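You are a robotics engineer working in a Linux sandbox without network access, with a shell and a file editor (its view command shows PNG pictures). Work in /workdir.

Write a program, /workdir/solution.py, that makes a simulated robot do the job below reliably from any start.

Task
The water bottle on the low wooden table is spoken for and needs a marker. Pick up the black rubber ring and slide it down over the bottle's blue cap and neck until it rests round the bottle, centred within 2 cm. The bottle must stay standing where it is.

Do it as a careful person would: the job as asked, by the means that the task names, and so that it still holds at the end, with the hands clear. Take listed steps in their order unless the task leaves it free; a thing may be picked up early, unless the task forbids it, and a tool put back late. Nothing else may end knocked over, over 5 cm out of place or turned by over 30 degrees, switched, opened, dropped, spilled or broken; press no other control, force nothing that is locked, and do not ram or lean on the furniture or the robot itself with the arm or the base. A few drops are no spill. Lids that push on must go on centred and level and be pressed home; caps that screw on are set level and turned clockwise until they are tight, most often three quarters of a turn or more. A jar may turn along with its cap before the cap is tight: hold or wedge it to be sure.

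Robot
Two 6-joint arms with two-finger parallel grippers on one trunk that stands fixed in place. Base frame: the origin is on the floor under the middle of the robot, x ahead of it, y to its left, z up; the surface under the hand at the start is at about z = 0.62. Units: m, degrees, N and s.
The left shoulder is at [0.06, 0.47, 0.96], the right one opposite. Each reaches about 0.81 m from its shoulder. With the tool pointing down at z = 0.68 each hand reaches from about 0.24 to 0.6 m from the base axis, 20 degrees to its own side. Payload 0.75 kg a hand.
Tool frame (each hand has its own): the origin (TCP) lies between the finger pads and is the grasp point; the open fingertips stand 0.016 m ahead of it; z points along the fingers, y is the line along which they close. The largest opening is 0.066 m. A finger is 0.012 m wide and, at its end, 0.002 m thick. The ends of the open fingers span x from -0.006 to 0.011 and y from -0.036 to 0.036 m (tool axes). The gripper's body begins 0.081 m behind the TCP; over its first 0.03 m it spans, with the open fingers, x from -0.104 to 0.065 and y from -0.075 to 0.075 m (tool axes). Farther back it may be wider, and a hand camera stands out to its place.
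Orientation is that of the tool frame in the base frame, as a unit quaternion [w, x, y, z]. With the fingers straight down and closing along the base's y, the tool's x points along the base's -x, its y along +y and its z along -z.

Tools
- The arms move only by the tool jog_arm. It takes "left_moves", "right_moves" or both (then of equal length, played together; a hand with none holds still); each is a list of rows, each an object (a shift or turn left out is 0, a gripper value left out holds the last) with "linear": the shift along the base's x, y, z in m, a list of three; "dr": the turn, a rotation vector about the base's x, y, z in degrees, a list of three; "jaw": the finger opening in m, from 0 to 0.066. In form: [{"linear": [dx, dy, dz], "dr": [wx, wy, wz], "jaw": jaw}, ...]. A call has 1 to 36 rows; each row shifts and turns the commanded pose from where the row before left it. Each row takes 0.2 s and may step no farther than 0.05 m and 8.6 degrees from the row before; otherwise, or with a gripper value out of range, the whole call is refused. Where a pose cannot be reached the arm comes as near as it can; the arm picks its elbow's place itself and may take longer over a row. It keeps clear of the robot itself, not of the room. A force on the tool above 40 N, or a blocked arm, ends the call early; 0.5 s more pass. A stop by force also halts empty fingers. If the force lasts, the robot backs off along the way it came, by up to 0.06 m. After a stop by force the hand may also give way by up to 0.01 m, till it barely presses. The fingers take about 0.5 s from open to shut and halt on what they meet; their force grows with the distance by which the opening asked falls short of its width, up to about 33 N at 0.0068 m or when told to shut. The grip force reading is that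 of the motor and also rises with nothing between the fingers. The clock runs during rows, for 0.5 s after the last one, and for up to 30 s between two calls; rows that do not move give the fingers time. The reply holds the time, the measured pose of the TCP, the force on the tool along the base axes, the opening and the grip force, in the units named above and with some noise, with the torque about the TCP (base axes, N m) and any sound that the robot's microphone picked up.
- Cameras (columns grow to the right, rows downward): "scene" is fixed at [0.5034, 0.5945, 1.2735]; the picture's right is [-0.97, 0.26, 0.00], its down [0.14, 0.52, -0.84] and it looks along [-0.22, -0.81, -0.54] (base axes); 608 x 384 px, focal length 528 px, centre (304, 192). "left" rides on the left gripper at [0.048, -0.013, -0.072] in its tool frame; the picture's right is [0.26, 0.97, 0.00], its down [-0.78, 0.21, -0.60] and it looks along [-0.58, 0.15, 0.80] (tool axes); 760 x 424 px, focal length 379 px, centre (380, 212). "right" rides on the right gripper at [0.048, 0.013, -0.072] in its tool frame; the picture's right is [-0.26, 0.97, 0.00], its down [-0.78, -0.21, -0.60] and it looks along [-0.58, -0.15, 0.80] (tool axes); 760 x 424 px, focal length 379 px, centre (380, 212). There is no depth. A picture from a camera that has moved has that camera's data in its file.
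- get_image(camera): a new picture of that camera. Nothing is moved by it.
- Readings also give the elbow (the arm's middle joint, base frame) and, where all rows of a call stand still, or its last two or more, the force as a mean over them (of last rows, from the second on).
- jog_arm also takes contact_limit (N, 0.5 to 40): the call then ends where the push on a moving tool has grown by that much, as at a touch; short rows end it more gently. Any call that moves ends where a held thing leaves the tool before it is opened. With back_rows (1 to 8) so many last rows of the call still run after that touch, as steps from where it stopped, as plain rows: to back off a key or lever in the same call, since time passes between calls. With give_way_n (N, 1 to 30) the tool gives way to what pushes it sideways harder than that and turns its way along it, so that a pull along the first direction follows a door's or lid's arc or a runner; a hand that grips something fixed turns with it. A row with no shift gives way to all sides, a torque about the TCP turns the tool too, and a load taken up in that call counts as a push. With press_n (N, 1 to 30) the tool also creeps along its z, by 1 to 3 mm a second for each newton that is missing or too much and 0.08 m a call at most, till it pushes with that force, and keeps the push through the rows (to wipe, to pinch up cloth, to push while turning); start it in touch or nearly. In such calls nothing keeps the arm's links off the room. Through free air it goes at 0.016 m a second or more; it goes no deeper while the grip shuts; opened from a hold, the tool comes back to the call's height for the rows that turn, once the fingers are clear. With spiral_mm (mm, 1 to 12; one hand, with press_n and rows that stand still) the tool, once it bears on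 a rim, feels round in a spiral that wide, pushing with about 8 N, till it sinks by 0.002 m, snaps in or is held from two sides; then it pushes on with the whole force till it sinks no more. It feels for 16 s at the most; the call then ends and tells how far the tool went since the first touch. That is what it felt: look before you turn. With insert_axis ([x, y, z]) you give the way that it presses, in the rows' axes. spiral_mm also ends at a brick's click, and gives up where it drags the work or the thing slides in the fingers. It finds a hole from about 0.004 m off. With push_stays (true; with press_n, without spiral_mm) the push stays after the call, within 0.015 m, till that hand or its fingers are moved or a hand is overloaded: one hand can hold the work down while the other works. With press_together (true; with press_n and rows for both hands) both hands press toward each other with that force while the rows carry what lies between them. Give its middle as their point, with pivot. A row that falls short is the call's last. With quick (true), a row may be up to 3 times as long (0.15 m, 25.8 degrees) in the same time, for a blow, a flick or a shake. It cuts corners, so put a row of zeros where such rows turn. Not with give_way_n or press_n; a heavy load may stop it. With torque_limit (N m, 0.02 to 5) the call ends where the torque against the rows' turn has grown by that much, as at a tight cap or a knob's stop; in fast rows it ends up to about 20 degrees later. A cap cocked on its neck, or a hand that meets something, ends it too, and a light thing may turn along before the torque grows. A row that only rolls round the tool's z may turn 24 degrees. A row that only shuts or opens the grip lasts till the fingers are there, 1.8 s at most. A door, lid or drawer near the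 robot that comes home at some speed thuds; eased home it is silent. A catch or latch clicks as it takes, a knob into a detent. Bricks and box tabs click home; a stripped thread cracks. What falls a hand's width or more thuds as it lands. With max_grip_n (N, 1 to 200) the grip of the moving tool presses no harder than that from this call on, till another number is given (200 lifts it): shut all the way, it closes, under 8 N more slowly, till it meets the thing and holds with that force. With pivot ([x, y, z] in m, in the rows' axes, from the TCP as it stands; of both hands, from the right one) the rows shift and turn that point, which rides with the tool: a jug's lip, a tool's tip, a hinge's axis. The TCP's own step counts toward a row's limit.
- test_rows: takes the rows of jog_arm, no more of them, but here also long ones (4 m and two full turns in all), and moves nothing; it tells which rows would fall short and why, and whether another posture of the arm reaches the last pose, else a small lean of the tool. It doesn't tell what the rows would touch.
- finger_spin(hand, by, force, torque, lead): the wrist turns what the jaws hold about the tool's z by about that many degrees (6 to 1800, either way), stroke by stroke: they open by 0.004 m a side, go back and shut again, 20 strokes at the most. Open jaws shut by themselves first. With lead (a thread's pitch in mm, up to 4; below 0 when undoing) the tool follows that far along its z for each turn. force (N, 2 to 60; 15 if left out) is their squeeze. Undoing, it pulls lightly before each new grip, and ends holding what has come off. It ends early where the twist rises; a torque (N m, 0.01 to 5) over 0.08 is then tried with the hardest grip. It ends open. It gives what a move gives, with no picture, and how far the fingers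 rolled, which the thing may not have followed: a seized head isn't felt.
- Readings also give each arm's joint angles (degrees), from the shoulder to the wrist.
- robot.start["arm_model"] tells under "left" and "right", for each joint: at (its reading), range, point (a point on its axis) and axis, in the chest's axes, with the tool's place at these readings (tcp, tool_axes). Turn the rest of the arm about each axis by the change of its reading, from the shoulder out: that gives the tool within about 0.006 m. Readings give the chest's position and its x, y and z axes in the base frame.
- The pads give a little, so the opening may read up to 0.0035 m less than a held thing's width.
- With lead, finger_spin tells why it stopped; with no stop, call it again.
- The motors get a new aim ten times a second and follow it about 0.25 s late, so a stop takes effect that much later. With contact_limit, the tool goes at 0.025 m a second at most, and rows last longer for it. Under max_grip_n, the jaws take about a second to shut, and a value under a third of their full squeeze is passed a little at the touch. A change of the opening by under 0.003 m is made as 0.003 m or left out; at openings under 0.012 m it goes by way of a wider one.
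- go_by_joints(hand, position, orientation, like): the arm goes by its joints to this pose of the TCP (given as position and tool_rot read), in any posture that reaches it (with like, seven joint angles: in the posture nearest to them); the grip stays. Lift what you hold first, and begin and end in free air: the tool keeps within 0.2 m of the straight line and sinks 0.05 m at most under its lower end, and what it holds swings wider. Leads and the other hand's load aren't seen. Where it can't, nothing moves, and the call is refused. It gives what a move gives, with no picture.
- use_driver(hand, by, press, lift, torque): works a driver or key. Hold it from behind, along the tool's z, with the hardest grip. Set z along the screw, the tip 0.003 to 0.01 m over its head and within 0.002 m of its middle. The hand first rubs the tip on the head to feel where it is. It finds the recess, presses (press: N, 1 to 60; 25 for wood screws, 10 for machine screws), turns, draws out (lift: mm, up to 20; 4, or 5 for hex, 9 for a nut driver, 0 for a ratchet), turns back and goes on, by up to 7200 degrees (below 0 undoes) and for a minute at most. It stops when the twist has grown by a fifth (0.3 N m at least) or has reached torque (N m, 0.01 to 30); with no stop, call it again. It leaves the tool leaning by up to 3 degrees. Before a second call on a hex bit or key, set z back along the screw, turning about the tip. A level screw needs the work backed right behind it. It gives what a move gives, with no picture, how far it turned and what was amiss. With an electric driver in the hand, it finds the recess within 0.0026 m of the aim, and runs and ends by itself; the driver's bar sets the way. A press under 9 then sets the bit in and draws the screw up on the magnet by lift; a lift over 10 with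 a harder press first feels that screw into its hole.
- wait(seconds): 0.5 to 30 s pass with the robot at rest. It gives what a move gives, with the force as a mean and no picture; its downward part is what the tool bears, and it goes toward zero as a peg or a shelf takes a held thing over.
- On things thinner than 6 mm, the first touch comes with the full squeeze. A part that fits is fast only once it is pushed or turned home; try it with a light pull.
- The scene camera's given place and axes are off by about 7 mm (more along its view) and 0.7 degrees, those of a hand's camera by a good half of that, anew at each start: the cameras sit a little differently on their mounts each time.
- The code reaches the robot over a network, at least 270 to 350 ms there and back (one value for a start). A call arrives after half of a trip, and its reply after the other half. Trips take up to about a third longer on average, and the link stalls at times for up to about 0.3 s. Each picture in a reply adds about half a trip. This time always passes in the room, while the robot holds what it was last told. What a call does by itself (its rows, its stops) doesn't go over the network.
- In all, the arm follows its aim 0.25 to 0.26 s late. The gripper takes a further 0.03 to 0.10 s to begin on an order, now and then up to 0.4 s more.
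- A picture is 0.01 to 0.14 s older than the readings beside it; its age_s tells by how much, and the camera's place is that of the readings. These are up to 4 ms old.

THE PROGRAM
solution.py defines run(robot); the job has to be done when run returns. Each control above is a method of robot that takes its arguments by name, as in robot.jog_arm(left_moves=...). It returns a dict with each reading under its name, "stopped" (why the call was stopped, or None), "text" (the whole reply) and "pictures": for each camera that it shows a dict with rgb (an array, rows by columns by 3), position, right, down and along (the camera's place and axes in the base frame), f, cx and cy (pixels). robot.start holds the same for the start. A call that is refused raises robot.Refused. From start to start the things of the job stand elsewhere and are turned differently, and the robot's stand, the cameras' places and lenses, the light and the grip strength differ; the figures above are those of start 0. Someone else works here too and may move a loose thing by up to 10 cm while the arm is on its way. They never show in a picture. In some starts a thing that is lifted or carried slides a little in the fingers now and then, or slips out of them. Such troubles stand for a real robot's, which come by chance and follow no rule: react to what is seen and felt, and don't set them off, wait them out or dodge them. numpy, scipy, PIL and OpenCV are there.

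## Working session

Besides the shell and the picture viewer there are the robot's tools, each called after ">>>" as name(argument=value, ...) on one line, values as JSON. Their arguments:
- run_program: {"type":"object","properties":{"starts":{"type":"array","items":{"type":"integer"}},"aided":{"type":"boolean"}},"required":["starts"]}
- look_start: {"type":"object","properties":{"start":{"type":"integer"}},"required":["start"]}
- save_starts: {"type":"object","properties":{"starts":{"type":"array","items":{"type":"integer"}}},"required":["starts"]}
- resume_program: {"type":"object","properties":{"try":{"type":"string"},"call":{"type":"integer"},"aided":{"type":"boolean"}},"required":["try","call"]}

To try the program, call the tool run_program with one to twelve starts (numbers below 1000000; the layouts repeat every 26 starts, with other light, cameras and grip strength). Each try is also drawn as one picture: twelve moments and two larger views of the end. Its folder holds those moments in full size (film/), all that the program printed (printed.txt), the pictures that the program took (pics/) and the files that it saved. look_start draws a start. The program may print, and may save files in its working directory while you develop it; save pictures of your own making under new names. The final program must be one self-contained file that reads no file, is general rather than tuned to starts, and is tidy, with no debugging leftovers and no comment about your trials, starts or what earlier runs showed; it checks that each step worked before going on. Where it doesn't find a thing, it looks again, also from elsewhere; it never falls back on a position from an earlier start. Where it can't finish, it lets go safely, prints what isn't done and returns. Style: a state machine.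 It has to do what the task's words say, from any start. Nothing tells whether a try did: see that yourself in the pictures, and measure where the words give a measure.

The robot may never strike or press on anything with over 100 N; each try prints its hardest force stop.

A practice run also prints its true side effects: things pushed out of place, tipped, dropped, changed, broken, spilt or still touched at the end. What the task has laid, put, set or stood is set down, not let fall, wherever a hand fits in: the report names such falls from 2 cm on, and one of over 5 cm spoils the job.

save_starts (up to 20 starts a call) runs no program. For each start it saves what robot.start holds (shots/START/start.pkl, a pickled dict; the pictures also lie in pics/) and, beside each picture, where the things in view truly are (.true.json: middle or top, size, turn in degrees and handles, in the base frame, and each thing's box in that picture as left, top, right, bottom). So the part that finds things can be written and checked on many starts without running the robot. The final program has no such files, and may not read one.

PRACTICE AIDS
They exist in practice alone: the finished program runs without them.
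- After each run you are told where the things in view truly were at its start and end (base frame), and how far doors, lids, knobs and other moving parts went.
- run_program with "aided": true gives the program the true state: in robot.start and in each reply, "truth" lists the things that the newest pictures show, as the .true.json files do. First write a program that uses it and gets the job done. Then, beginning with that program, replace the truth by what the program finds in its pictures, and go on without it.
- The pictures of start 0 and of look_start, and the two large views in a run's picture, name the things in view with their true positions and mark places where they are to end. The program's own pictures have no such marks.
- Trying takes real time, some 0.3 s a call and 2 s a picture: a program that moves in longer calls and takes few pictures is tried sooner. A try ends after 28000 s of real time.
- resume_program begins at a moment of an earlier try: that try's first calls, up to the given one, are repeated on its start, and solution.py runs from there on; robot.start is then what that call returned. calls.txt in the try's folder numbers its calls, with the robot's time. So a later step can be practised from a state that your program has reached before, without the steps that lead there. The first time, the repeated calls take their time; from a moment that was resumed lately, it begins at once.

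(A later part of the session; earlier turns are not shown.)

View /workdir/dev/z.png

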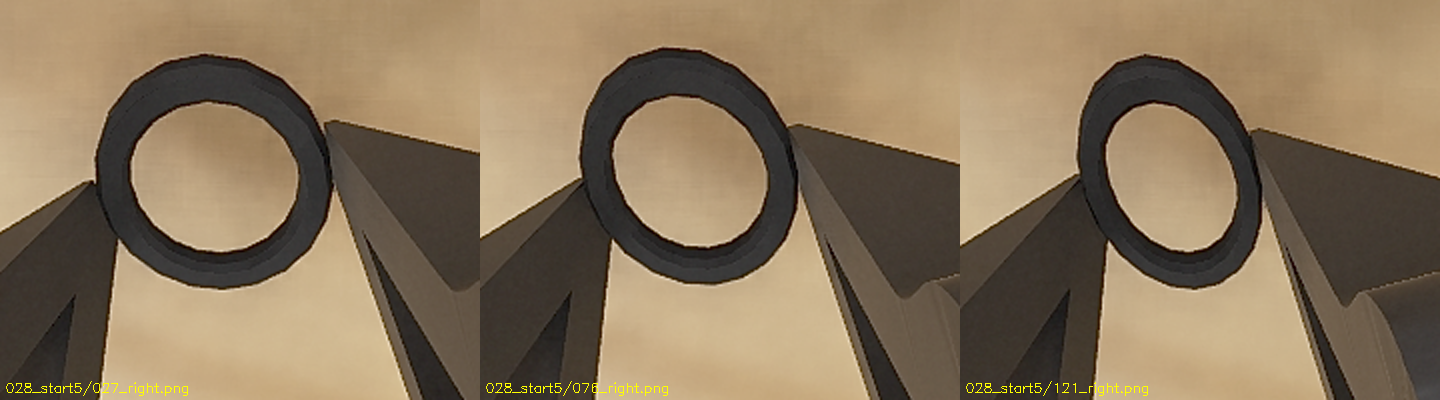

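```bash
cd /workdir; wc -l src/*; cat src/a_base.py src/c_plan.py src/d_arm.py
```

```text
   82 src/a_base.py
  282 src/b_see.py
  171 src/c_plan.py
  132 src/d_arm.py
  393 src/e_job.py
 1060 total
"""Put the black rubber ring on the water bottle, level and centred on its blue cap.

The job is a state machine (class Job). The scene camera tells roughly where the ring and the cap
are. All fine work is done from the hand camera, which sees fingertips, ring and cap in one picture,
so that the errors of the arm's readings drop out. Lengths are in m and angles in degrees.
"""
from collections import namedtuple

import cv2
import numpy as np
from scipy import ndimage
from scipy.optimize import least_squares
from scipy.spatial.transform import Rotation

UP = np.array([0.0, 0.0, 1.0])
TABLE_Z = 0.62

RING_RADIUS = 0.0154  # of the wall's centre line
RING_HALF = 0.0025  # half the wall's width and height
RING_CHAMFER = 0.0012
RING_Z = TABLE_Z + RING_HALF

CAP_Z = TABLE_Z + 0.225  # height of the cap's upper rim
CAP_TOP_RADIUS, CAP_SKIRT_RADIUS, CAP_HEIGHT, CAP_SIDES = 0.0143, 0.0153, 0.0077, 10
SEAT_HEIGHT = 0.0043  # of the ring's middle over the rim, when the ring comes to bear

JAW_WIDE = 0.066
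JAW_OPEN = 0.050
JAW_LOOSE = 0.0355  # still touches the ring
JAW_HOLD = 0.032  # holds the ring and leaves it nearly round
TIP = np.array([0.0025, 0.0, 0.016])  # middle of the fingertips' ends, tool axes
TIP_HALF_WIDTH = 0.005
TIP_CLEARANCE = 0.0003  # over the table, as the fingers close

TRAVEL_Z = CAP_Z + 0.055  # fingertip height at which the hand passes over the bottle
HOVER = np.array([0.015, 0.0, -0.06])  # from a thing to the fingertips at the first close look, tool axes


def unit(v):
    return v / np.linalg.norm(v, axis=-1, keepdims=True)


def grid(*steps):
    return np.stack(np.meshgrid(*steps), -1).reshape(-1, len(steps))


def turn(axis, degrees):
    """Rotation matrices about 'x', 'y' or 'z', one for each angle."""
    vector = np.multiply.outer(np.radians(degrees), np.eye(3)["xyz".index(axis)])
    return Rotation.from_rotvec(vector.reshape(-1, 3)).as_matrix().reshape(*np.shape(degrees), 3, 3)


def attitude(yaw, tilt):
    """Tool axes with the fingers down, their ends level, and tilted toward the heading yaw."""
    return turn("z", yaw) @ turn("y", 180.0 - np.asarray(tilt))


def angle_between(a, b):
    return np.degrees(np.arccos(np.clip(a @ b, -1, 1)))


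def align(a, b):
    """The smallest rotation that takes direction a to direction b."""
    return Rotation.align_vectors(b, a)[0].as_matrix()


def rotation_vector(start, end):
    """The turn from one set of axes to another."""
    return Rotation.from_matrix(end @ start.T).as_rotvec(degrees=True)


def across(v, normal):
    """The part of v at right angles to the normal."""
    return v - normal * (v @ normal)


def frame(normal, y):
    """Axes whose z is the normal and whose y is as near to y as can be."""
    y = unit(across(y, normal))
    return np.column_stack([np.cross(y, normal), y, normal])




# ------------------------------------------------------------------ kinematics and planning

class Linkage:
    """An arm's kinematics. Joints: pan, shoulder, elbow (0 is straight), roll, pitch, twist."""

    FLANGE = np.array([[0.0, 0.0, 1.0], [0.0, 1.0, 0.0], [-1.0, 0.0, 0.0]])
    READINGS = [0, 1, 3, 4, 5, 6]

    def __init__(self, start, side):
        model = start["arm_model"][side]
        points = np.array(model["point"])
        shoulder, elbow, wrist = points[1], points[3], points[5]
        self.shoulder = shoulder + start["chest position"]
        self.upper = np.linalg.norm(elbow - shoulder)
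        self.fore = np.linalg.norm(wrist - elbow)
        self.hand = np.linalg.norm(model["tcp"] - wrist)
        self.outward = 1 if side == "left" else -1
        self.signs = np.array([-1, 1, 1, -1, 1, -1]) if side == "left" else np.ones(6)
        self.sag = np.eye(3)  # from the hand as read to the true hand, for an arm that points ahead
        now = self.joints(model["tcp"] + np.array(start["chest position"]), np.transpose(model["tool_axes"]))
        crank = now[1] - model["at"][1]
        self.zero = np.array([0, crank, -crank, 0, 0, 0])
        limits = np.array(model["range"])[self.READINGS] + self.zero[:, None]
        self.low = np.maximum(limits[:, 0] + 0.1, [-120, -60, 14, -120, 11, -170])
        self.high = np.minimum(limits[:, 1] - 0.1, [120, 120, 150, 120, 122, 170])

    def from_readings(self, angles):
        return np.array(angles)[self.READINGS] * self.signs + self.zero

    def bearing(self, point):
        """The heading from the shoulder to a point."""
        return np.degrees(np.arctan2(point[..., 1] - self.shoulder[1], point[..., 0] - self.shoulder[0]))

    def sag_at(self, tcp):
        """The rotation from the hand as read to the true hand."""
        bearing = self.bearing(tcp)
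        return turn("z", bearing) @ self.sag @ turn("z", -bearing)

    def pose_as_read(self, q):
        forearm = turn("z", q[0]) @ turn("y", q[1] + q[2] - 90)
        axes = forearm @ turn("x", q[3]) @ turn("y", q[4]) @ turn("x", q[5]) @ self.FLANGE
        return self.elbow(q) + self.fore * forearm[:, 0] + self.hand * axes[:, 2], axes

    def pose(self, q):
        """Position and true axes of the tool."""
        tcp, axes = self.pose_as_read(q)
        return tcp, self.sag_at(tcp) @ axes

    def elbow(self, q):
        pan, lean = np.radians(q[..., 0]), np.radians(q[..., 1])
        way = np.stack([np.cos(pan) * np.sin(lean), np.sin(pan) * np.sin(lean), np.cos(lean)], -1)
        return self.shoulder + self.upper * way

    def joints(self, tcp, axes):
        """Joint angles for one or many tool poses; the elbow is straight where they are out of reach."""
        axes = np.swapaxes(self.sag_at(tcp), -1, -2) @ axes
        x, y, z = np.moveaxis(tcp - self.hand * axes[..., 2] - self.shoulder, -1, 0)
        cosine = (x * x + y * y + z * z - self.upper ** 2 - self.fore ** 2) / (2 * self.upper * self.fore)
        bend = np.arccos(np.clip(cosine, -1, 1))
        lean = np.arctan2(np.hypot(x, y), z) - np.arctan2(
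            self.fore * np.sin(bend), self.upper + self.fore * np.cos(bend))
        pan, lean, bend = np.degrees([np.arctan2(y, x), lean, bend])
        m = turn("y", 90 - lean - bend) @ turn("z", -pan) @ axes @ self.FLANGE.T
        wrist = np.degrees([np.arctan2(m[..., 1, 0], -m[..., 2, 0]), np.arccos(np.clip(m[..., 0, 0], -1, 1)),
                            np.arctan2(m[..., 0, 1], m[..., 0, 2])])
        return np.stack([pan, lean, bend, *wrist], -1)

    def margin(self, q):
        """How far the joint that is nearest to the end of its range is from it."""
        return np.minimum(q - self.low, self.high - q).min(-1)


# Balls that cover the left hand (tool x, y, z, radius), the forearm (share of its length, radius)
# and the bottle (depth under the cap's rim, radius).
HAND_BALLS = np.array(
    [(0.055, -0.015, -0.080, 0.015), (-0.080, 0, -0.108, 0.034), (-0.045, 0, -0.120, 0.025),
     (0, 0, -0.085, 0.033), (0, 0, -0.120, 0.038), (0, 0, -0.160, 0.043), (0, 0, -0.200, 0.040)]
    + [(x, side * y, z, r) for side in (-1, 1) for x, y, z, r in
       [(0, 0.030, -0.005, 0.016), (0.014, 0.045, -0.045, 0.020), (-0.014, 0.045, -0.045, 0.020),
        (0, 0.032, -0.085, 0.030), (0.008, 0.062, -0.085, 0.022), (-0.008, 0.062, -0.085, 0.022)]])
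FOREARM_BALLS = np.array([(0.12, 0.036), (0.25, 0.036), (0.38, 0.036), (0.52, 0.030), (0.68, 0.026)])
BOTTLE_BALLS = np.array([(0.010, 0.018), (0.030, 0.018), (0.050, 0.021), (0.070, 0.026), (0.090, 0.030),
                         (0.115, 0.031), (0.140, 0.031), (0.165, 0.031), (0.190, 0.031), (0.215, 0.031)])
PLATE_FRONT, PLATE_Z = 0.18, (0.78, 0.84)  # the robot's mounting plate

TILTS = np.arange(-40.0, 41.0, 2.5)
SWINGS = np.arange(-150.0, 151.0, 15.0)  # headings of the tool, counted from the arm's bearing
STANDOFFS = np.array([0.0, 0.05, 0.10])  # how far from the bottle the way down begins
RELAY_COST = 4.5
IMPOSSIBLE = 1000.0

Approach = namedtuple("Approach", "cost yaw tilt top")
Plan = namedtuple("Plan", "cost side pick spot put")


def pose_margins(linkage, tips, axes, cap):
    """For many poses: the joints' margin and the arm's distances from the bottle and from the plate."""
    tcp = tips - axes @ TIP
    q = linkage.joints(tcp, axes)
    wrist = (tcp - linkage.hand * axes[..., 2])[..., None, :]
    hand = tcp[..., None, :] + (HAND_BALLS[:, :3] * [1, linkage.outward, 1]) @ np.swapaxes(axes, -1, -2)
    balls = np.concatenate([hand, wrist + FOREARM_BALLS[:, :1] * (linkage.elbow(q)[..., None, :] - wrist)], -2)
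    radii = np.r_[HAND_BALLS[:, 3], FOREARM_BALLS[:, 1]]
    x, y, z = np.moveaxis(balls, -1, 0)
    aside = (x - cap[0]) ** 2 + (y - cap[1]) ** 2
    bottle = np.min([np.sqrt(aside + (z - CAP_Z + depth) ** 2) - r for depth, r in BOTTLE_BALLS], 0)
    plate = np.hypot(np.maximum(x - PLATE_FRONT, 0), z - np.clip(z, *PLATE_Z))
    return linkage.margin(q), (bottle - radii).min(-1), (plate - radii).min(-1)


def shortfall(value, least, wanted):
    """A cost that is 0 from the wanted value on, 1 at the least value and forbidding below that."""
    return np.clip((wanted - value) / (wanted - least), 0, None) ** 2 + IMPOSSIBLE * (value < least)


def table_approaches(linkage, spot, cap, swings=SWINGS, tilts=TILTS):
    """For each tilt, the best way down to a spot on the table."""
    yaws = linkage.bearing(spot) + swings
    axes = attitude(*np.meshgrid(yaws, tilts))[:, :, None, None]
    hover = spot + axes @ HOVER
    top = hover + STANDOFFS[:, None, None] * unit((spot - cap) * [1, 1, 0])
    top[..., 2] = TRAVEL_Z
    low = spot + np.array([[0.0], [0.5]]) * (hover - spot)
    high = hover + np.linspace(0, 1, 6)[:, None] * (top - hover)
    joint, bottle, plate = (np.minimum(a.min(-1), b.min(-1)) for a, b in zip(
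        pose_margins(linkage, low, axes, cap), pose_margins(linkage, high, axes, cap)))
    cost = (3 * shortfall(joint, 1.0, 5.0) + 14 * shortfall(bottle, 0.0, 0.05) + 3 * shortfall(plate, 0.02, 0.05)
            + (tilts[:, None, None] / 25) ** 2 + (tilts[:, None, None] / 32) ** 8
            + (swings[:, None] / 100) ** 2 + 4 * STANDOFFS)
    best = [np.unravel_index(c.argmin(), c.shape) for c in cost]
    return [Approach(cost[i, j, k], yaws[j], tilts[i], top[i, j, k, 0]) for i, (j, k) in enumerate(best)]


def cap_approaches(linkage, cap, tilts=TILTS):
    """For each tilt, the best heading with which to come down on the cap."""
    yaws = linkage.bearing(cap) + SWINGS
    axes = attitude(*np.meshgrid(yaws, tilts))[:, :, None]
    ends = cap + np.array([[0.0], [1.0]]) * (axes @ HOVER)
    ends[..., 1, 2] = TRAVEL_Z
    joint, _, plate = (m.min(-1) for m in pose_margins(linkage, ends, axes, cap))
    cost = (2 * shortfall(joint, 3.0, 12.0) + 3 * shortfall(plate, 0.02, 0.05)
            + (np.maximum(tilts, 0)[:, None] / 12) ** 2 + (SWINGS / 100) ** 2)
    return [Approach(cost[i, j], yaws[j], tilts[i], ends[i, j, 1]) for i, j in enumerate(cost.argmin(1))]


def best_pair(picks, puts):
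    """The ring stays level only if it is put down with the tilt that it was picked up with."""
    return min(((a.cost + b.cost, a, b) for a, b in zip(picks, puts)), key=lambda option: option[0])


def make_plan(linkages, ring, cap, free_spots):
    """The easiest next move: to the cap, or first to a free spot from which the cap is easier. Or None."""
    picks = {side: table_approaches(linkage, ring, cap) for side, linkage in linkages.items()}
    puts = {side: cap_approaches(linkage, cap) for side, linkage in linkages.items()}
    plans = []
    for side in linkages:
        cost, pick, put = best_pair(picks[side], puts[side])
        plans.append(Plan(cost, side, pick, None, put))
    easiest_pick = min(pick.cost for side in linkages for pick in picks[side])
    if min(plan.cost for plan in plans) > easiest_pick + RELAY_COST:
        for spot in sorted(free_spots, key=lambda spot: np.linalg.norm(spot - ring))[::1 + len(free_spots) // 60]:
            ways = {side: table_approaches(linkage, spot, cap, SWINGS[8:13:2]) for side, linkage in linkages.items()}
            onward = min(best_pair(ways[side], puts[side])[0] for side in linkages)
            for side in linkages:
                cost, pick, put = best_pair(picks[side], ways[side])
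                cost += onward - min(put.cost / 2, 1) + RELAY_COST + np.linalg.norm(spot - ring)
                plans.append(Plan(cost, side, pick, spot, put))
    plan = min(plans, key=lambda plan: plan.cost)
    return plan if plan.cost < IMPOSSIBLE else None


# ------------------------------------------------------------------ moving an arm

class Setback(Exception):
    """A step did not work; the job goes back and tries again."""


class Arm:
    """An arm with its hand camera.

    Friction lets each joint stick anywhere within a band around its aim. So a joint that is to turn
    is aimed past the edge of that band, and one that is to rest is aimed at its middle.
    """

    BANDS = np.array([0.15, 1.05, 0.25, 0.15, 0.2, 0.05])  # half their widths
    LEAST_TURNS = np.array([0.025, 0.03, 0.06, 0.15, 0.15, 0.3])
    STILL = {"linear": [0.0, 0.0, 0.0]}

    def __init__(self, robot, side):
        self.robot, self.side = robot, side
        self.linkage = Linkage(robot.start, side)
        self.tips = TIP  # tool axes, as the hand camera sees them
        self.read(robot.start)
        self.aim, self.way = self.q, np.zeros(6)

    def read(self, reply):
        """Take the joint angles, refined by the finer reading of the position."""
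        q = self.linkage.from_readings(reply[self.side + "_joint angles"])
        slopes = self.slopes(q, np.zeros(3))
        miss = reply[self.side + "_position"] - self.linkage.pose(q)[0]
        self.q = q + slopes.T @ np.linalg.solve(slopes @ slopes.T + 1e-6 * np.eye(3), miss)
        self.opening = reply[self.side + "_opening"]

    def slopes(self, q, point):
        """How far a point of the tool moves for a degree of each joint."""
        places = [tcp + axes @ point for tcp, axes in map(self.linkage.pose, q + 0.01 * np.eye(7, 6))]
        return (np.array(places[:6]) - places[6]).T / 0.01

    @property
    def axes(self):
        return self.linkage.pose(self.q)[1]

    def place(self, point):
        """Where a point that is given in the tool's axes is."""
        tcp, axes = self.linkage.pose(self.q)
        return tcp + axes @ point

    def in_tool(self, place):
        tcp, axes = self.linkage.pose(self.q)
        return (place - tcp) @ axes

    def look(self):
        view = View(self.robot.get_image(camera=self.side)["pictures"][self.side])
        tcp = self.linkage.pose(self.q)[0]
        view.turn_about(tcp, self.linkage.sag_at(tcp))
        return view

    def learn_sag(self, view, upright):
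        """Correct the hand's attitude, and the view, by a direction in the picture that is truly upright."""
        tcp = self.linkage.pose(self.q)[0]
        if angle_between(view.axes @ upright, UP) < 10:
            change, bearing = align(view.axes @ upright, UP), self.linkage.bearing(tcp)
            self.linkage.sag = turn("z", -bearing) @ change @ turn("z", bearing) @ self.linkage.sag
            view.turn_about(tcp, change)

    def jog(self, rows):
        for first in range(0, len(rows), 36):
            reply = self.robot.jog_arm(**{self.side + "_moves": rows[first:first + 36]})
            self.read(reply)
            if reply["stopped"]:
                self.aim, self.way = self.q, np.zeros(6)
                raise Setback(f"the {self.side} arm was stopped: {reply['stopped']}")

    def set_jaw(self, *openings):
        self.jog([row for opening in openings for row in [{"jaw": opening}] + [self.STILL] * 4])

    def follow(self, path, row_length):
        """Lead the joints along a list of angles, allowing for how far their load now holds them off."""
        load = self.aim - self.way * self.BANDS - self.q
        goal, rows, self.way = self.q, [], np.zeros(6)
        for q in np.clip(path, self.linkage.low, self.linkage.high):
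            turns = np.abs(q - goal) > self.LEAST_TURNS
            self.way, goal = np.where(turns, np.sign(q - goal), self.way), np.where(turns, q, goal)
            aim = np.clip(goal + load + self.way * self.BANDS, self.linkage.low, self.linkage.high)
            (tcp, axes), (next_tcp, next_axes) = map(self.linkage.pose_as_read, (self.aim, aim))
            shift, twist = next_tcp - tcp, rotation_vector(axes, next_axes)
            parts = 1 + int(max(np.linalg.norm(shift) / row_length, np.linalg.norm(twist) / 8))
            rows += [{"linear": (shift / parts).tolist(), "dr": (twist / parts).tolist()}] * parts
            self.aim = aim
        self.jog(rows + [self.STILL])
        if np.linalg.norm(self.linkage.pose(goal)[0] - self.linkage.pose(self.q)[0]) > 0.04:
            self.aim, self.way = self.q, np.zeros(6)
            raise Setback(f"the {self.side} arm fell short")

    def move(self, point, goal, axes, step=0.03):
        """Take a point of the tool to a goal in a straight line, while the tool turns to the given axes."""
        start, start_axes = self.place(point), self.axes
        end = self.linkage.joints(goal - axes @ point, axes)
        swing = (end[0] - end[5]) - (self.q[0] - self.q[5])
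        rest = rotation_vector(turn("z", swing) @ start_axes, axes)
        count = 2 + int(1.5 * max(np.linalg.norm(goal - start) / step, (abs(swing) + np.linalg.norm(rest)) / 7))
        shares = 0.5 - 0.5 * np.cos(np.linspace(0, np.pi, count + 1)[1:, None])
        all_axes = (Rotation.from_rotvec(shares * rest, degrees=True).as_matrix()
                    @ turn("z", shares[:, 0] * swing) @ start_axes)
        self.follow(self.linkage.joints(start + shares * (goal - start) - all_axes @ point, all_axes), 1.2 * step)

    def nudge(self, point, goal, gain=0.7):
        """A short move with the wrist at rest. The shoulder sets the height; it won't turn back for a trifle."""
        slopes, miss = self.slopes(self.q, point)[:, :3], goal - self.place(point)
        turns = gain * np.linalg.solve(slopes, miss)
        rise = miss[2] - slopes[2, 2] * turns[2]
        turns[1] = 0 if 0 < rise < 0.003 else rise / slopes[2, 1]
        self.follow([self.q + np.r_[turns, 0, 0, 0]], 0.008)

    def step(self, point, goal, axes):
        """Move or nudge, as the distance asks."""
        if np.linalg.norm(goal - self.place(point)) > 0.011:
            self.move(point, goal, axes, step=0.015)
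        else:
            self.nudge(point, goal)

    def shoulder_line(self, point):
        """The way that the shoulder alone raises a point of the tool, for each unit of height."""
        slope = self.slopes(self.q, point)[:, 1]
        return slope / slope[2]

    def park(self):
        """Stand high up at the arm's own side, out of the other arm's way and of the scene camera's view."""
        goal = np.array([0.31, 0.44 * self.linkage.outward, 1.0])
        if np.linalg.norm(self.place(TIP) - goal) > 0.03:
            self.move(TIP, goal, attitude(0, 0), step=0.04)
```

```bash
cd /workdir; cat src/e_job.py; cat dev/build.sh dev/dbg.py dev/lg.sh dev/tplan.py
```

```text
# ------------------------------------------------------------------ the job

def grasp_point(tilt):
    """Where the ring's middle belongs in the grip, from the middle of the fingertips' ends, in tool axes."""
    lower_corner = np.array([np.sign(tilt) * TIP_HALF_WIDTH, 0.0, 0.0])
    inward = lower_corner[0] * max(1 - abs(tilt) / 35, 0)
    return lower_corner + np.array([inward, 0.0, RING_HALF - TIP_CLEARANCE]) @ attitude(0, tilt)


class Job:
    """Each state is a method that returns the next state. A Setback in any of them leads to recover."""

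    MOST_SETBACKS = 12
    MOST_PICKS = 10
    MOST_SKEW = 18  # of the ring in the grip
    LOOKOUTS = [(side, np.array([x, outward * y, 0.98]))
                for x, y in ((0.36, 0.02), (0.36, 0.22), (0.46, 0.12), (0.40, 0.42))
                for side, outward in (("left", 1), ("right", -1))]

    def __init__(self, robot):
        self.robot = robot
        self.arms = {side: Arm(robot, side) for side in ("left", "right")}
        self.arm = self.arms["left"]
        self.ring = self.cap = None  # rough places, from the survey
        self.free_spots = []
        self.offset = np.zeros(3)  # from the survey's places to where the hand has to go
        self.plan = None
        self.low_at = None  # spot and approach, while the hand is down at the table
        self.lying = None  # the ring's middle on the table, as the hand camera sees it
        self.held = None  # the ring in the grip, in the camera's axes
        self.held_at = None  # its middle, in the tool's axes
        self.seat = None  # where its middle comes to rest on the cap, while the hand is there
        self.cap_phase = 0.0
        self.setbacks = self.picks = self.seatings = 0

    def run(self):
        state = self.survey
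        while state is not None:
            try:
                state = state()
            except (Setback, self.robot.Refused) as setback:
                print(f"Setback in {state.__name__}: {setback}")
                self.setbacks += 1
                state = self.recover
                if self.setbacks > self.MOST_SETBACKS + 5:
                    print("Not done: the ring is not on the bottle, and the arm cannot get clear.")
                    return

    # -- states

    def survey(self):
        """Find ring and cap, from further places if need be."""
        if self.setbacks > self.MOST_SETBACKS or self.picks >= self.MOST_PICKS:
            return self.give_up
        ring, cap, views = None, None, []
        for view in self.outlooks():
            views.append(view)
            ring = find_ring(view) if ring is None else ring
            cap = find_cap(view) if cap is None else cap
            if ring is not None and cap is not None:
                self.ring, self.cap, self.free_spots = ring, cap, find_free_spots(views, ring)
                return self.choose
        print(f"The {'ring' if ring is None else 'bottle'} is nowhere to be seen on the table.")
        return self.give_up

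    def choose(self):
        """Choose the arm and its attitudes."""
        linkages = {side: arm.linkage for side, arm in self.arms.items()}
        self.plan = make_plan(linkages, self.ring + self.offset, self.bottle(),
                              [spot + self.offset for spot in self.free_spots])
        if self.plan is None:
            print("No arm can take the ring to the cap without touching the bottle.")
            return self.give_up
        self.arm = self.arms[self.plan.side]
        return self.approach

    def approach(self):
        """Bring the open hand over the ring, and measure fingertips and ring from there."""
        arm, pick = self.arm, self.plan.pick
        self.park_others()
        arm.set_jaw(JAW_OPEN)
        self.go_down(self.ring + self.offset, pick)
        self.measure_fingertips()
        self.measure_lying_ring(self.ring + self.offset, 0.04)
        axes = attitude(pick.yaw, pick.tilt)
        spot = self.lying - axes @ (arm.tips + grasp_point(pick.tilt) - TIP)
        self.offset, self.low_at = spot - self.ring, (spot, pick)
        if pose_margins(arm.linkage, spot, axes, self.bottle())[0] < 0.6:
            raise Setback("the ring is out of reach with this attitude")
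        return self.close_in

    def close_in(self):
        """Step by step, bring the fingertips down on either side of the ring."""
        arm, pick = self.arm, self.plan.pick
        axes, point = attitude(pick.yaw, pick.tilt), arm.tips + grasp_point(pick.tilt)
        way_up = axes @ HOVER / (axes @ HOVER)[2]
        last_steps = 0
        for _ in range(16):
            miss = arm.place(point) - self.lying
            gap, aside = miss[2], np.linalg.norm((miss - max(miss[2], 0) * way_up)[:2])
            if (gap < 0.0007 and aside < 0.0013) or (last_steps >= 3 and gap < 0.0015 and aside < 0.0022):
                return self.grip
            if last_steps >= 6:
                break
            next_gap = max(0.42 * gap - 0.001, 0.009 if aside > 0.004 + 0.2 * gap else 0.0)
            last_steps += next_gap == 0
            arm.step(point, self.lying + next_gap * way_up, axes)
            self.measure_lying_ring(self.lying, 0.012)
        raise Setback("the fingers did not get round the ring")

    def grip(self):
        """Close the fingers. The ring still lies on the table, so its height tells how it is squashed."""
        arm = self.arm
        self.picks += 1
        arm.set_jaw(JAW_HOLD)
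        view = arm.look()
        y_axis, squashes = self.closing_line(view), (0.08, 0.14)
        start = Fit(view.local(arm.place(arm.tips + grasp_point(self.plan.pick.tilt))), view.axes.T @ UP)
        fits = [fit_ring(view, start._replace(shape=squash), y_axis, tilt_stiffness=60) for squash in squashes]
        squash = np.interp(self.lying[2], [view.base(fit.centre)[2] for fit in fits], squashes)
        ring = fit_ring(view, fits[0]._replace(shape=squash), y_axis, (4, 2), tilt_stiffness=60)
        if ring.quality < 0.4 or np.linalg.norm(ring.centre - start.centre) > 0.004:
            raise Setback("the ring is not between the fingertips")
        self.held, self.held_at = ring, arm.in_tool(view.base(ring.centre))
        return self.lift

    def lift(self):
        """Raise the ring to travelling height, and see how it is held."""
        self.go_up()
        view = self.arm.look()
        self.measure_held_ring(view)
        if self.plan.spot is not None:
            return self.set_down
        if self.setbacks > self.MOST_SETBACKS or self.skew(view) > self.MOST_SKEW:
            return self.choose_spot
        return self.carry

    def choose_spot(self):
        """Choose where to lay down a ring that cannot go on as planned."""
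        self.cap, tilt = self.cap_in_scene(), np.array([self.plan.pick.tilt])
        spots = [spot + self.offset for spot in [self.ring] + self.free_spots]
        wanted = spots[0] if self.plan.spot is None else self.plan.spot
        puts = [table_approaches(self.arm.linkage, spot, self.bottle(), tilts=tilt)[0] for spot in spots]
        best = np.argmin([put.cost + 10 * np.linalg.norm(spot - wanted) for spot, put in zip(spots, puts)])
        self.plan = self.plan._replace(spot=spots[best], put=puts[best])
        return self.set_down

    def set_down(self):
        """Lay the ring on the table, to take it anew from there."""
        arm, put, spot = self.arm, self.plan.put, self.plan.spot
        self.go_down(spot, put)
        for gap in (0.025, 0.009, 0.002, 0.0, 0.0):
            if arm.place(TIP)[2] > spot[2] + gap + 0.001:
                arm.step(TIP, spot + gap * UP, attitude(put.yaw, put.tilt))
        self.held = None
        arm.set_jaw(JAW_OPEN)
        self.go_up()
        return self.survey

    def carry(self):
        """Take the ring over the bottle and find the cap in the hand's picture."""
        arm = self.arm
        self.cap = self.cap_in_scene()
        put = cap_approaches(arm.linkage, self.bottle(), np.array([self.plan.pick.tilt]))[0]
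        if put.cost >= IMPOSSIBLE:
            return self.choose_spot
        self.plan = self.plan._replace(put=put)
        for shift in 0.06 * np.array([(0, 0, 0), (1, 0, 0), (0, 1, 0), (-1, 0, 0), (0, -1, 0)]):
            arm.move(arm.tips, put.top + shift, attitude(put.yaw, put.tilt))
            view = arm.look()
            self.measure_held_ring(view)
            for place in (self.bottle() + shift, find_cap(view)):
                if place is not None and self.measure_cap(view, place):
                    if np.linalg.norm((self.seat - self.bottle())[:2]) > 0.03:
                        self.cap = np.append((self.seat - self.offset)[:2], CAP_Z)
                        raise Setback("the bottle has moved")
                    return self.lower
        raise Setback("the cap is not in the hand's picture")

    def lower(self):
        """Step by step, bring the ring level and over the middle of the cap, just short of touching."""
        arm, put = self.arm, self.plan.put
        axes, tolerance = attitude(put.yaw, put.tilt), 0.00025
        for _ in range(24):
            view, gap = arm.look(), arm.place(self.held_at)[2] - self.seat[2]
            self.measure_held_ring(view, 60 if gap > 0.025 else 300)
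            rim = self.seat - SEAT_HEIGHT * UP
            if not self.measure_cap(view, rim, close=gap < 0.016) and not shows_cap(view, rim):
                raise Setback("the cap is not where it was")
            level = align(view.axes @ self.held.normal, UP) @ arm.axes
            if gap > 0.016 and pose_margins(arm.linkage, self.seat, level, rim)[0] > 3:
                axes = level
            way_up, miss = arm.shoulder_line(self.held_at), arm.place(self.held_at) - self.seat
            gap, aside = miss[2], np.linalg.norm(miss - miss[2] * way_up)
            if gap < 0.008:
                if aside < tolerance:
                    return self.seat_ring
                tolerance += 0.00005
            next_gap = np.clip(gap if aside > 0.002 + 0.5 * gap else 0.55 * gap, 0.005, 0.035)
            arm.step(self.held_at, self.seat + next_gap * way_up, axes)
        raise Setback("the ring did not get over the middle of the cap")

    def seat_ring(self):
        """By the shoulder alone, take the ring down onto the cap. If it strays, lift it and aim anew."""
        arm = self.arm
        self.seatings += 1
        for _ in range(6):
            if arm.place(self.held_at)[2] > self.seat[2] + 0.0012:
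                arm.nudge(self.held_at, self.seat + 0.0003 * UP, gain=0)
        if not shows_cap(arm.look(), self.seat - SEAT_HEIGHT * UP):
            raise Setback("the cap is not under the ring")
        miss = arm.place(self.held_at) - self.seat
        if miss[2] < 0.002 and np.linalg.norm(miss[:2]) < 0.0003 + 0.00015 * self.seatings:
            return self.release
        arm.nudge(self.held_at, self.seat + 0.012 * UP, gain=0)
        return self.lower

    def release(self):
        """Open the fingers by degrees, so that the ring does not spring off centre."""
        self.held = None
        self.arm.set_jaw(JAW_LOOSE, JAW_LOOSE + 0.0032, JAW_WIDE)
        return self.verify

    def verify(self):
        """With the fingers clear of it, see that the ring stays round the cap."""
        arm = self.arm
        arm.move(arm.tips, self.seat + 0.02 * UP, arm.axes, step=0.01)
        self.robot.wait(seconds=1.0)
        view = arm.look()
        ring = fit_ring(view, Fit(view.local(self.seat), view.axes.T @ UP), self.closing_line(view), (14, 8, 4, 2))
        miss = view.base(ring.centre) - self.seat
        self.seat = None
        if ring.quality < 0.35 or np.linalg.norm(miss) > 0.012:
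            raise Setback("the ring is not on the cap")
        print(f"The ring rests on the cap's rim, {1000 * np.linalg.norm(miss[:2]):.0f} mm off the bottle's axis and "
              f"{angle_between(view.axes @ ring.normal, UP):.0f} degrees off level. Its hole is narrower than "
              "the cap, so it has not gone down the neck.")
        return self.withdraw

    def withdraw(self):
        """Take the hand away, and see that the ring has not come down meanwhile."""
        self.go_up()
        self.arm.park()
        if find_ring(self.scene()) is not None:
            raise Setback("the ring lies on the table again")

    def recover(self):
        """Go on with the ring if the hand still has it; else get clear and look for it anew."""
        if self.held is not None:
            self.measure_held_ring(self.arm.look())
            if self.plan.spot is None:
                return self.lift
            self.go_up()
            return self.choose_spot
        if self.seat is not None:
            return self.verify
        if self.low_at is not None and self.arm.place(TIP)[2] < self.low_at[0][2] + 0.015:
            self.arm.set_jaw(JAW_OPEN)
        self.go_up()
        return self.survey

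    def give_up(self):
        print("Not done: the ring is not on the bottle.")
        self.arm.park()

    # -- moving

    def park_others(self):
        for arm in self.arms.values():
            if arm is not self.arm:
                arm.park()

    def go_down(self, spot, approach):
        """Go over a spot and down to the hovering place, with an eye on the scene."""
        axes = attitude(approach.yaw, approach.tilt)
        hover = spot + axes @ HOVER
        for share in (0.0, 0.45, 1.0):
            self.arm.move(TIP, approach.top + share * (hover - approach.top), axes)
            self.low_at = spot, approach
            if self.things_moved():
                raise Setback("the ring or the bottle has moved")

    def go_up(self):
        """Rise to travelling height, from the table by the way that keeps farthest from the bottle."""
        arm = self.arm
        if self.low_at is not None and arm.place(TIP)[2] < TRAVEL_Z - 0.02:
            spot, approach = self.low_at
            swing = np.array([approach.yaw - arm.linkage.bearing(spot)])
            self.cap = self.cap_in_scene()
            top = table_approaches(arm.linkage, spot, self.bottle(), swing, np.array([approach.tilt]))[0].top
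            axes = attitude(approach.yaw, approach.tilt)
            hover = spot + axes @ HOVER
            if arm.place(TIP)[2] < hover[2] - 0.015:
                arm.move(TIP, hover, axes, step=0.015)
            arm.move(TIP, top, axes)
        if arm.place(TIP)[2] < TRAVEL_Z - 0.012:
            arm.move(TIP, np.append(arm.place(TIP)[:2], TRAVEL_Z), arm.axes, step=0.015)
        self.low_at = self.seat = None

    # -- seeing

    def scene(self):
        return View(self.robot.get_image(camera="scene")["pictures"]["scene"])

    def outlooks(self):
        """Views of the table: the scene as it is, then with the arms away, then from the hands."""
        yield self.scene()
        for arm in self.arms.values():
            arm.park()
        yield self.scene()
        for side, place in self.LOOKOUTS:
            self.arm = self.arms[side]
            self.park_others()
            self.arm.move(TIP, place, attitude(self.arm.linkage.bearing(place), 30), step=0.04)
            yield self.arm.look()

    def bottle(self):
        return self.cap + self.offset * [1, 1, 0]

    def cap_in_scene(self):
        cap = find_cap(self.scene())
        return self.cap if cap is None or np.linalg.norm(cap - self.cap) < 0.015 else cap

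    def things_moved(self):
        view = self.scene()
        ring, cap = find_ring(view) if self.held is None else None, find_cap(view)
        return any(now is not None and np.linalg.norm(now - before) > 0.015
                   for now, before in ((ring, self.ring), (cap, self.cap)))

    def closing_line(self, view):
        return view.axes.T @ self.arm.axes[:, 1]

    def skew(self, view):
        """How far the held ring has turned in the fingers since it was picked up."""
        normal = self.arm.axes.T @ view.axes @ self.held.normal
        return angle_between(attitude(0, self.plan.pick.tilt) @ normal, UP)

    def measure_fingertips(self):
        arm = self.arm
        view = arm.look()
        tips = locate_fingertips(view, arm.place(TIP), arm.axes, arm.opening)
        if tips.quality < 0.5:
            raise Setback("the fingertips are not clear in the picture")
        arm.tips = arm.in_tool(view.base(tips.centre))

    def measure_lying_ring(self, expected, within):
        """The ring's middle, from the hand's picture. The ring also shows which way is up."""
        view = self.arm.look()
        for place in (expected, find_ring(view, least_score=0.35)):
            if place is not None:
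                start = Fit(view.local(place), view.axes.T @ UP)
                ring = fit_ring(view, start, self.closing_line(view), (14, 8, 4, 2), tilt_stiffness=20)
                if ring.quality > 0.5 and np.linalg.norm(view.base(ring.centre) - expected) < within:
                    self.arm.learn_sag(view, ring.normal)
                    self.lying = view.base(ring.centre)
                    return
        raise Setback("the ring is not where it was")

    def measure_held_ring(self, view, tilt_stiffness=60):
        """Follow the ring as it slides and turns in the fingers."""
        y_axis, before = self.closing_line(view), self.held
        ring = fit_ring(view, before, y_axis, (6, 3, 2), tilt_stiffness)
        if ring.quality < 0.5:
            turns = Rotation.from_rotvec(np.outer([0, -20, 20, -45, 45], y_axis), degrees=True)
            fits = [fit_ring(view, before._replace(normal=normal), y_axis, (20, 12, 6, 3, 2))
                    for normal in turns.apply(before.normal)]
            ring = max([ring] + fits, key=lambda fit: fit.quality)
        if ring.quality < 0.3 or np.linalg.norm(ring.centre - before.centre) > 0.012:
            self.held = None
            raise Setback("the ring has left the fingers")
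        self.held, self.held_at = ring, self.arm.in_tool(view.base(ring.centre))

    def measure_cap(self, view, expected, close=False):
        """Measure the seat, if enough of the cap's rim shows. From afar, the cap also shows which way is up."""
        y_axis = self.closing_line(view)
        if close:
            start = Fit(view.local(expected), view.axes.T @ UP, self.cap_phase)
            cap = fit_cap(view, start, y_axis, self.held, (4, 2), 1e3, 30.0)
        else:
            cap = locate_cap(view, expected, y_axis, self.held)
        if cap.quality < 0.25 or abs(view.base(cap.centre)[2] - expected[2]) > 0.025:
            return False
        if not close:
            self.arm.learn_sag(view, cap.normal)
        seat = view.base(cap.centre) + SEAT_HEIGHT * UP
        self.seat, self.cap_phase = (seat + self.seat) / 2 if close else seat, cap.shape
        return True


def run(robot):
    Job(robot).run()
#!/bin/sh
cd /workdir
cat src/a_base.py src/b_see.py src/c_plan.py src/d_arm.py src/e_job.py > solution.py
[ "$1" = dev ] && cat dev/dbg.py >> solution.py
python3 -c "import solution" && rm -rf __pycache__


# ---- development wrapper
np.set_printoptions(precision=2, suppress=True, linewidth=220)
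_log = open('log.txt', 'w'); _print = print
def print(*a, **k):
    _print(*a, file=_log, flush=True)
    t = ' '.join(map(str, a))
    if not t.startswith((' ', '==')) or 'RELEASE' in t or 'plan' in t[:8]: _print(t[:170] if 'plan' not in t[:8] else t[:0] + '   plan ' + _short(a[-1]))
def _short(p): return 'None' if p is None else f'{p.side} c{p.cost:.1f} yaw {p.pick.yaw:.0f} tilt {p.pick.tilt} spot {p.spot}'
class _Spy:
    def __init__(s, r): s._r = r; s.last = dict(r.start); s.n = 0
    def __getattr__(s, k):
        a = getattr(s._r, k)
        if k in ('jog_arm', 'get_image', 'wait'):
            def f(**kw):
                r = a(**kw); s.n += 1; s.last.update(r); return r
            return f
        return a
def _tr():
    o = ''
    for t in SPY.last.get('truth', []):
        if 'ring' in t['name']: o += f" ring{t['centre']} t{t['tilt']}"
        if 'bottle' in t['name']: o += f" bot{t['centre'][:2]} t{t['tilt']}"
    return o
def _wrap(cls, name, after=None, before=None):
    f = getattr(cls, name) if cls else globals()[name]
    def g(*a, **k):
        if before: before(*a, **k)
        r = f(*a, **k)
        if after: after(r, *a, **k)
        return r
    g.__name__ = name
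    setattr(cls, name, g) if cls else globals().__setitem__(name, g)
for _n in 'survey choose approach close_in grip lift set_down carry lower release verify withdraw recover give_up choose_spot seat_ring'.split():
    if hasattr(Job, _n): _wrap(Job, _n, before=lambda *a, _n=_n, **k: print(f'== {_n} #{SPY.n} t={SPY.last["clock"]}', _tr()))
def _fol(r, s, path, *a):
    q = path[-1]; e = s.linkage.pose(s.q)[0] - s.linkage.pose(q)[0]
    print(f'   mv #{SPY.n} {s.side[0]} n{len(path)} to', s.place(TIP) * 1000, 'err', e * 1000, 'dq', s.q - q, 'load', s.aim - s.q - s.way * s.BANDS, 'F', SPY.last[s.side + '_ft_force'], f'm{s.linkage.margin(s.q):.1f}')
_wrap(Arm, 'follow', _fol)
def _fit(tag):
    def f(r, view, *a, **k): print(f'   {tag} #{SPY.n}', r.centre * 1000, 'base', view.base(r.centre) * 1000, 'n', np.degrees(view.axes @ r.normal)[:2], f'sh {r.shape:.3f} q {r.quality:.2f}', _tr())
    return f
_wrap(None, 'fit_ring', _fit('ring')); _wrap(None, 'locate_fingertips', _fit('tips'))
_lc, _fc, _inside = locate_cap, fit_cap, [False]
def locate_cap(view, *a, **k):
    _inside[0] = True; r = _lc(view, *a, **k); _inside[0] = False; _fit('CAP')(r, view); return r
def fit_cap(view, *a, **k):
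    r = _fc(view, *a, **k)
    if not _inside[0]: _fit('cap')(r, view)
    return r
_wrap(None, 'make_plan', lambda r, L, ring, cap, *a, **k: print('   plan', ring * 1000, cap * 1000, r))
_wrap(Arm, 'learn_sag', lambda r, s, *a: print('      sag', Rotation.from_matrix(s.linkage.sag).as_rotvec(degrees=True)))
_wrap(Arm, 'set_jaw', lambda r, s, *o: print('   jaw', o, s.opening, SPY.last[s.side + '_grasp_force'], _tr()))
def _st(s, point, goal, *a, **k): print('   step', (goal - s.place(point)) * 1000)
_wrap(Arm, 'step', before=_st)
_wrap(Job, 'approach', lambda r, s: print('   offset', s.offset * 1000))
_wrap(Job, 'release', before=lambda s: print('   RELEASE miss', (s.arm.place(s.held_at) - s.seat) * 1000, 'seatings', s.seatings, 'q', s.arm.q))
def run(robot):
    global SPY
    SPY = _Spy(robot)
    Job(SPY).run()
    print('end', SPY.n, SPY.last['clock'], _tr())
#!/bin/sh
# lg.sh run from-pattern lines
grep -v "^      sag" /workdir/runs/$1/log.txt | grep -m${4:-1} -A ${3:-30} "$2" | sed -e 's/\[ */[/g; s/  */ /g; s/ bot\[.*//' | cut -c1-${W:-170}
import pickle,json,time
exec(open('src/a_base.py').read()); exec(open('src/b_see.py').read()); exec(open('src/c_plan.py').read())
np.set_printoptions(precision=3,suppress=True,linewidth=200)
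for s in range(26):
    st=pickle.load(open(f'shots/{s}/start.pkl','rb'))
    th={t['name']:np.array(t['centre']) for t in json.load(open(f'shots/{s}/pics/000_scene.true.json'))['things']}
    r,b=th['rubber sealing ring'],th['water bottle']; b[2]=CAP_Z
    L={k:Linkage(st,k) for k in ('left','right')}
    spots=find_free_spots([View(st['pictures']['scene'])],r)
    t=time.time(); p=make_plan(L,r,b,spots); t=time.time()-t
    if p is None: print(s,None); continue
    l=L[p.side]; ax=attitude(p.pick.yaw,p.pick.tilt); hov=r+ax@HOVER
    m=pose_margins(l,np.array([r,hov]+[hov+f*(p.pick.top-hov) for f in (.25,.5,.75,1)]),ax,b)
    print(f'{s:2d} {t:.1f}s cost {p.cost:.1f} {p.side:5s} pick c{p.pick.cost:.1f} swing {p.pick.yaw-l.bearing(r):.0f} tilt {p.pick.tilt} off {np.linalg.norm((p.pick.top-hov)[:2]):.2f} jm {m[0].min():.1f} clr',(m[1]*1000).round(),f'plate {m[2].min():.2f} put c{p.put.cost:.1f} swing {p.put.yaw-l.bearing(b if p.spot is None else p.spot):.0f}',p.spot,r[:2],b[:2])
    for c in ('left','right'):
        v=View(st['pictures'][c]); q=st[c+'_tool_rot']; R=Rotation.from_quat([*q[1:],q[0]]).as_matrix(); p=np.array(st[c+'_position'])
        f=locate_fingertips(v,p+R@TIP,R,st[c+'_opening']); print('      tips',(R.T@(v.base(f.centre)-p)-TIP)*1000,round(f.quality,2),end='')
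    print()
```

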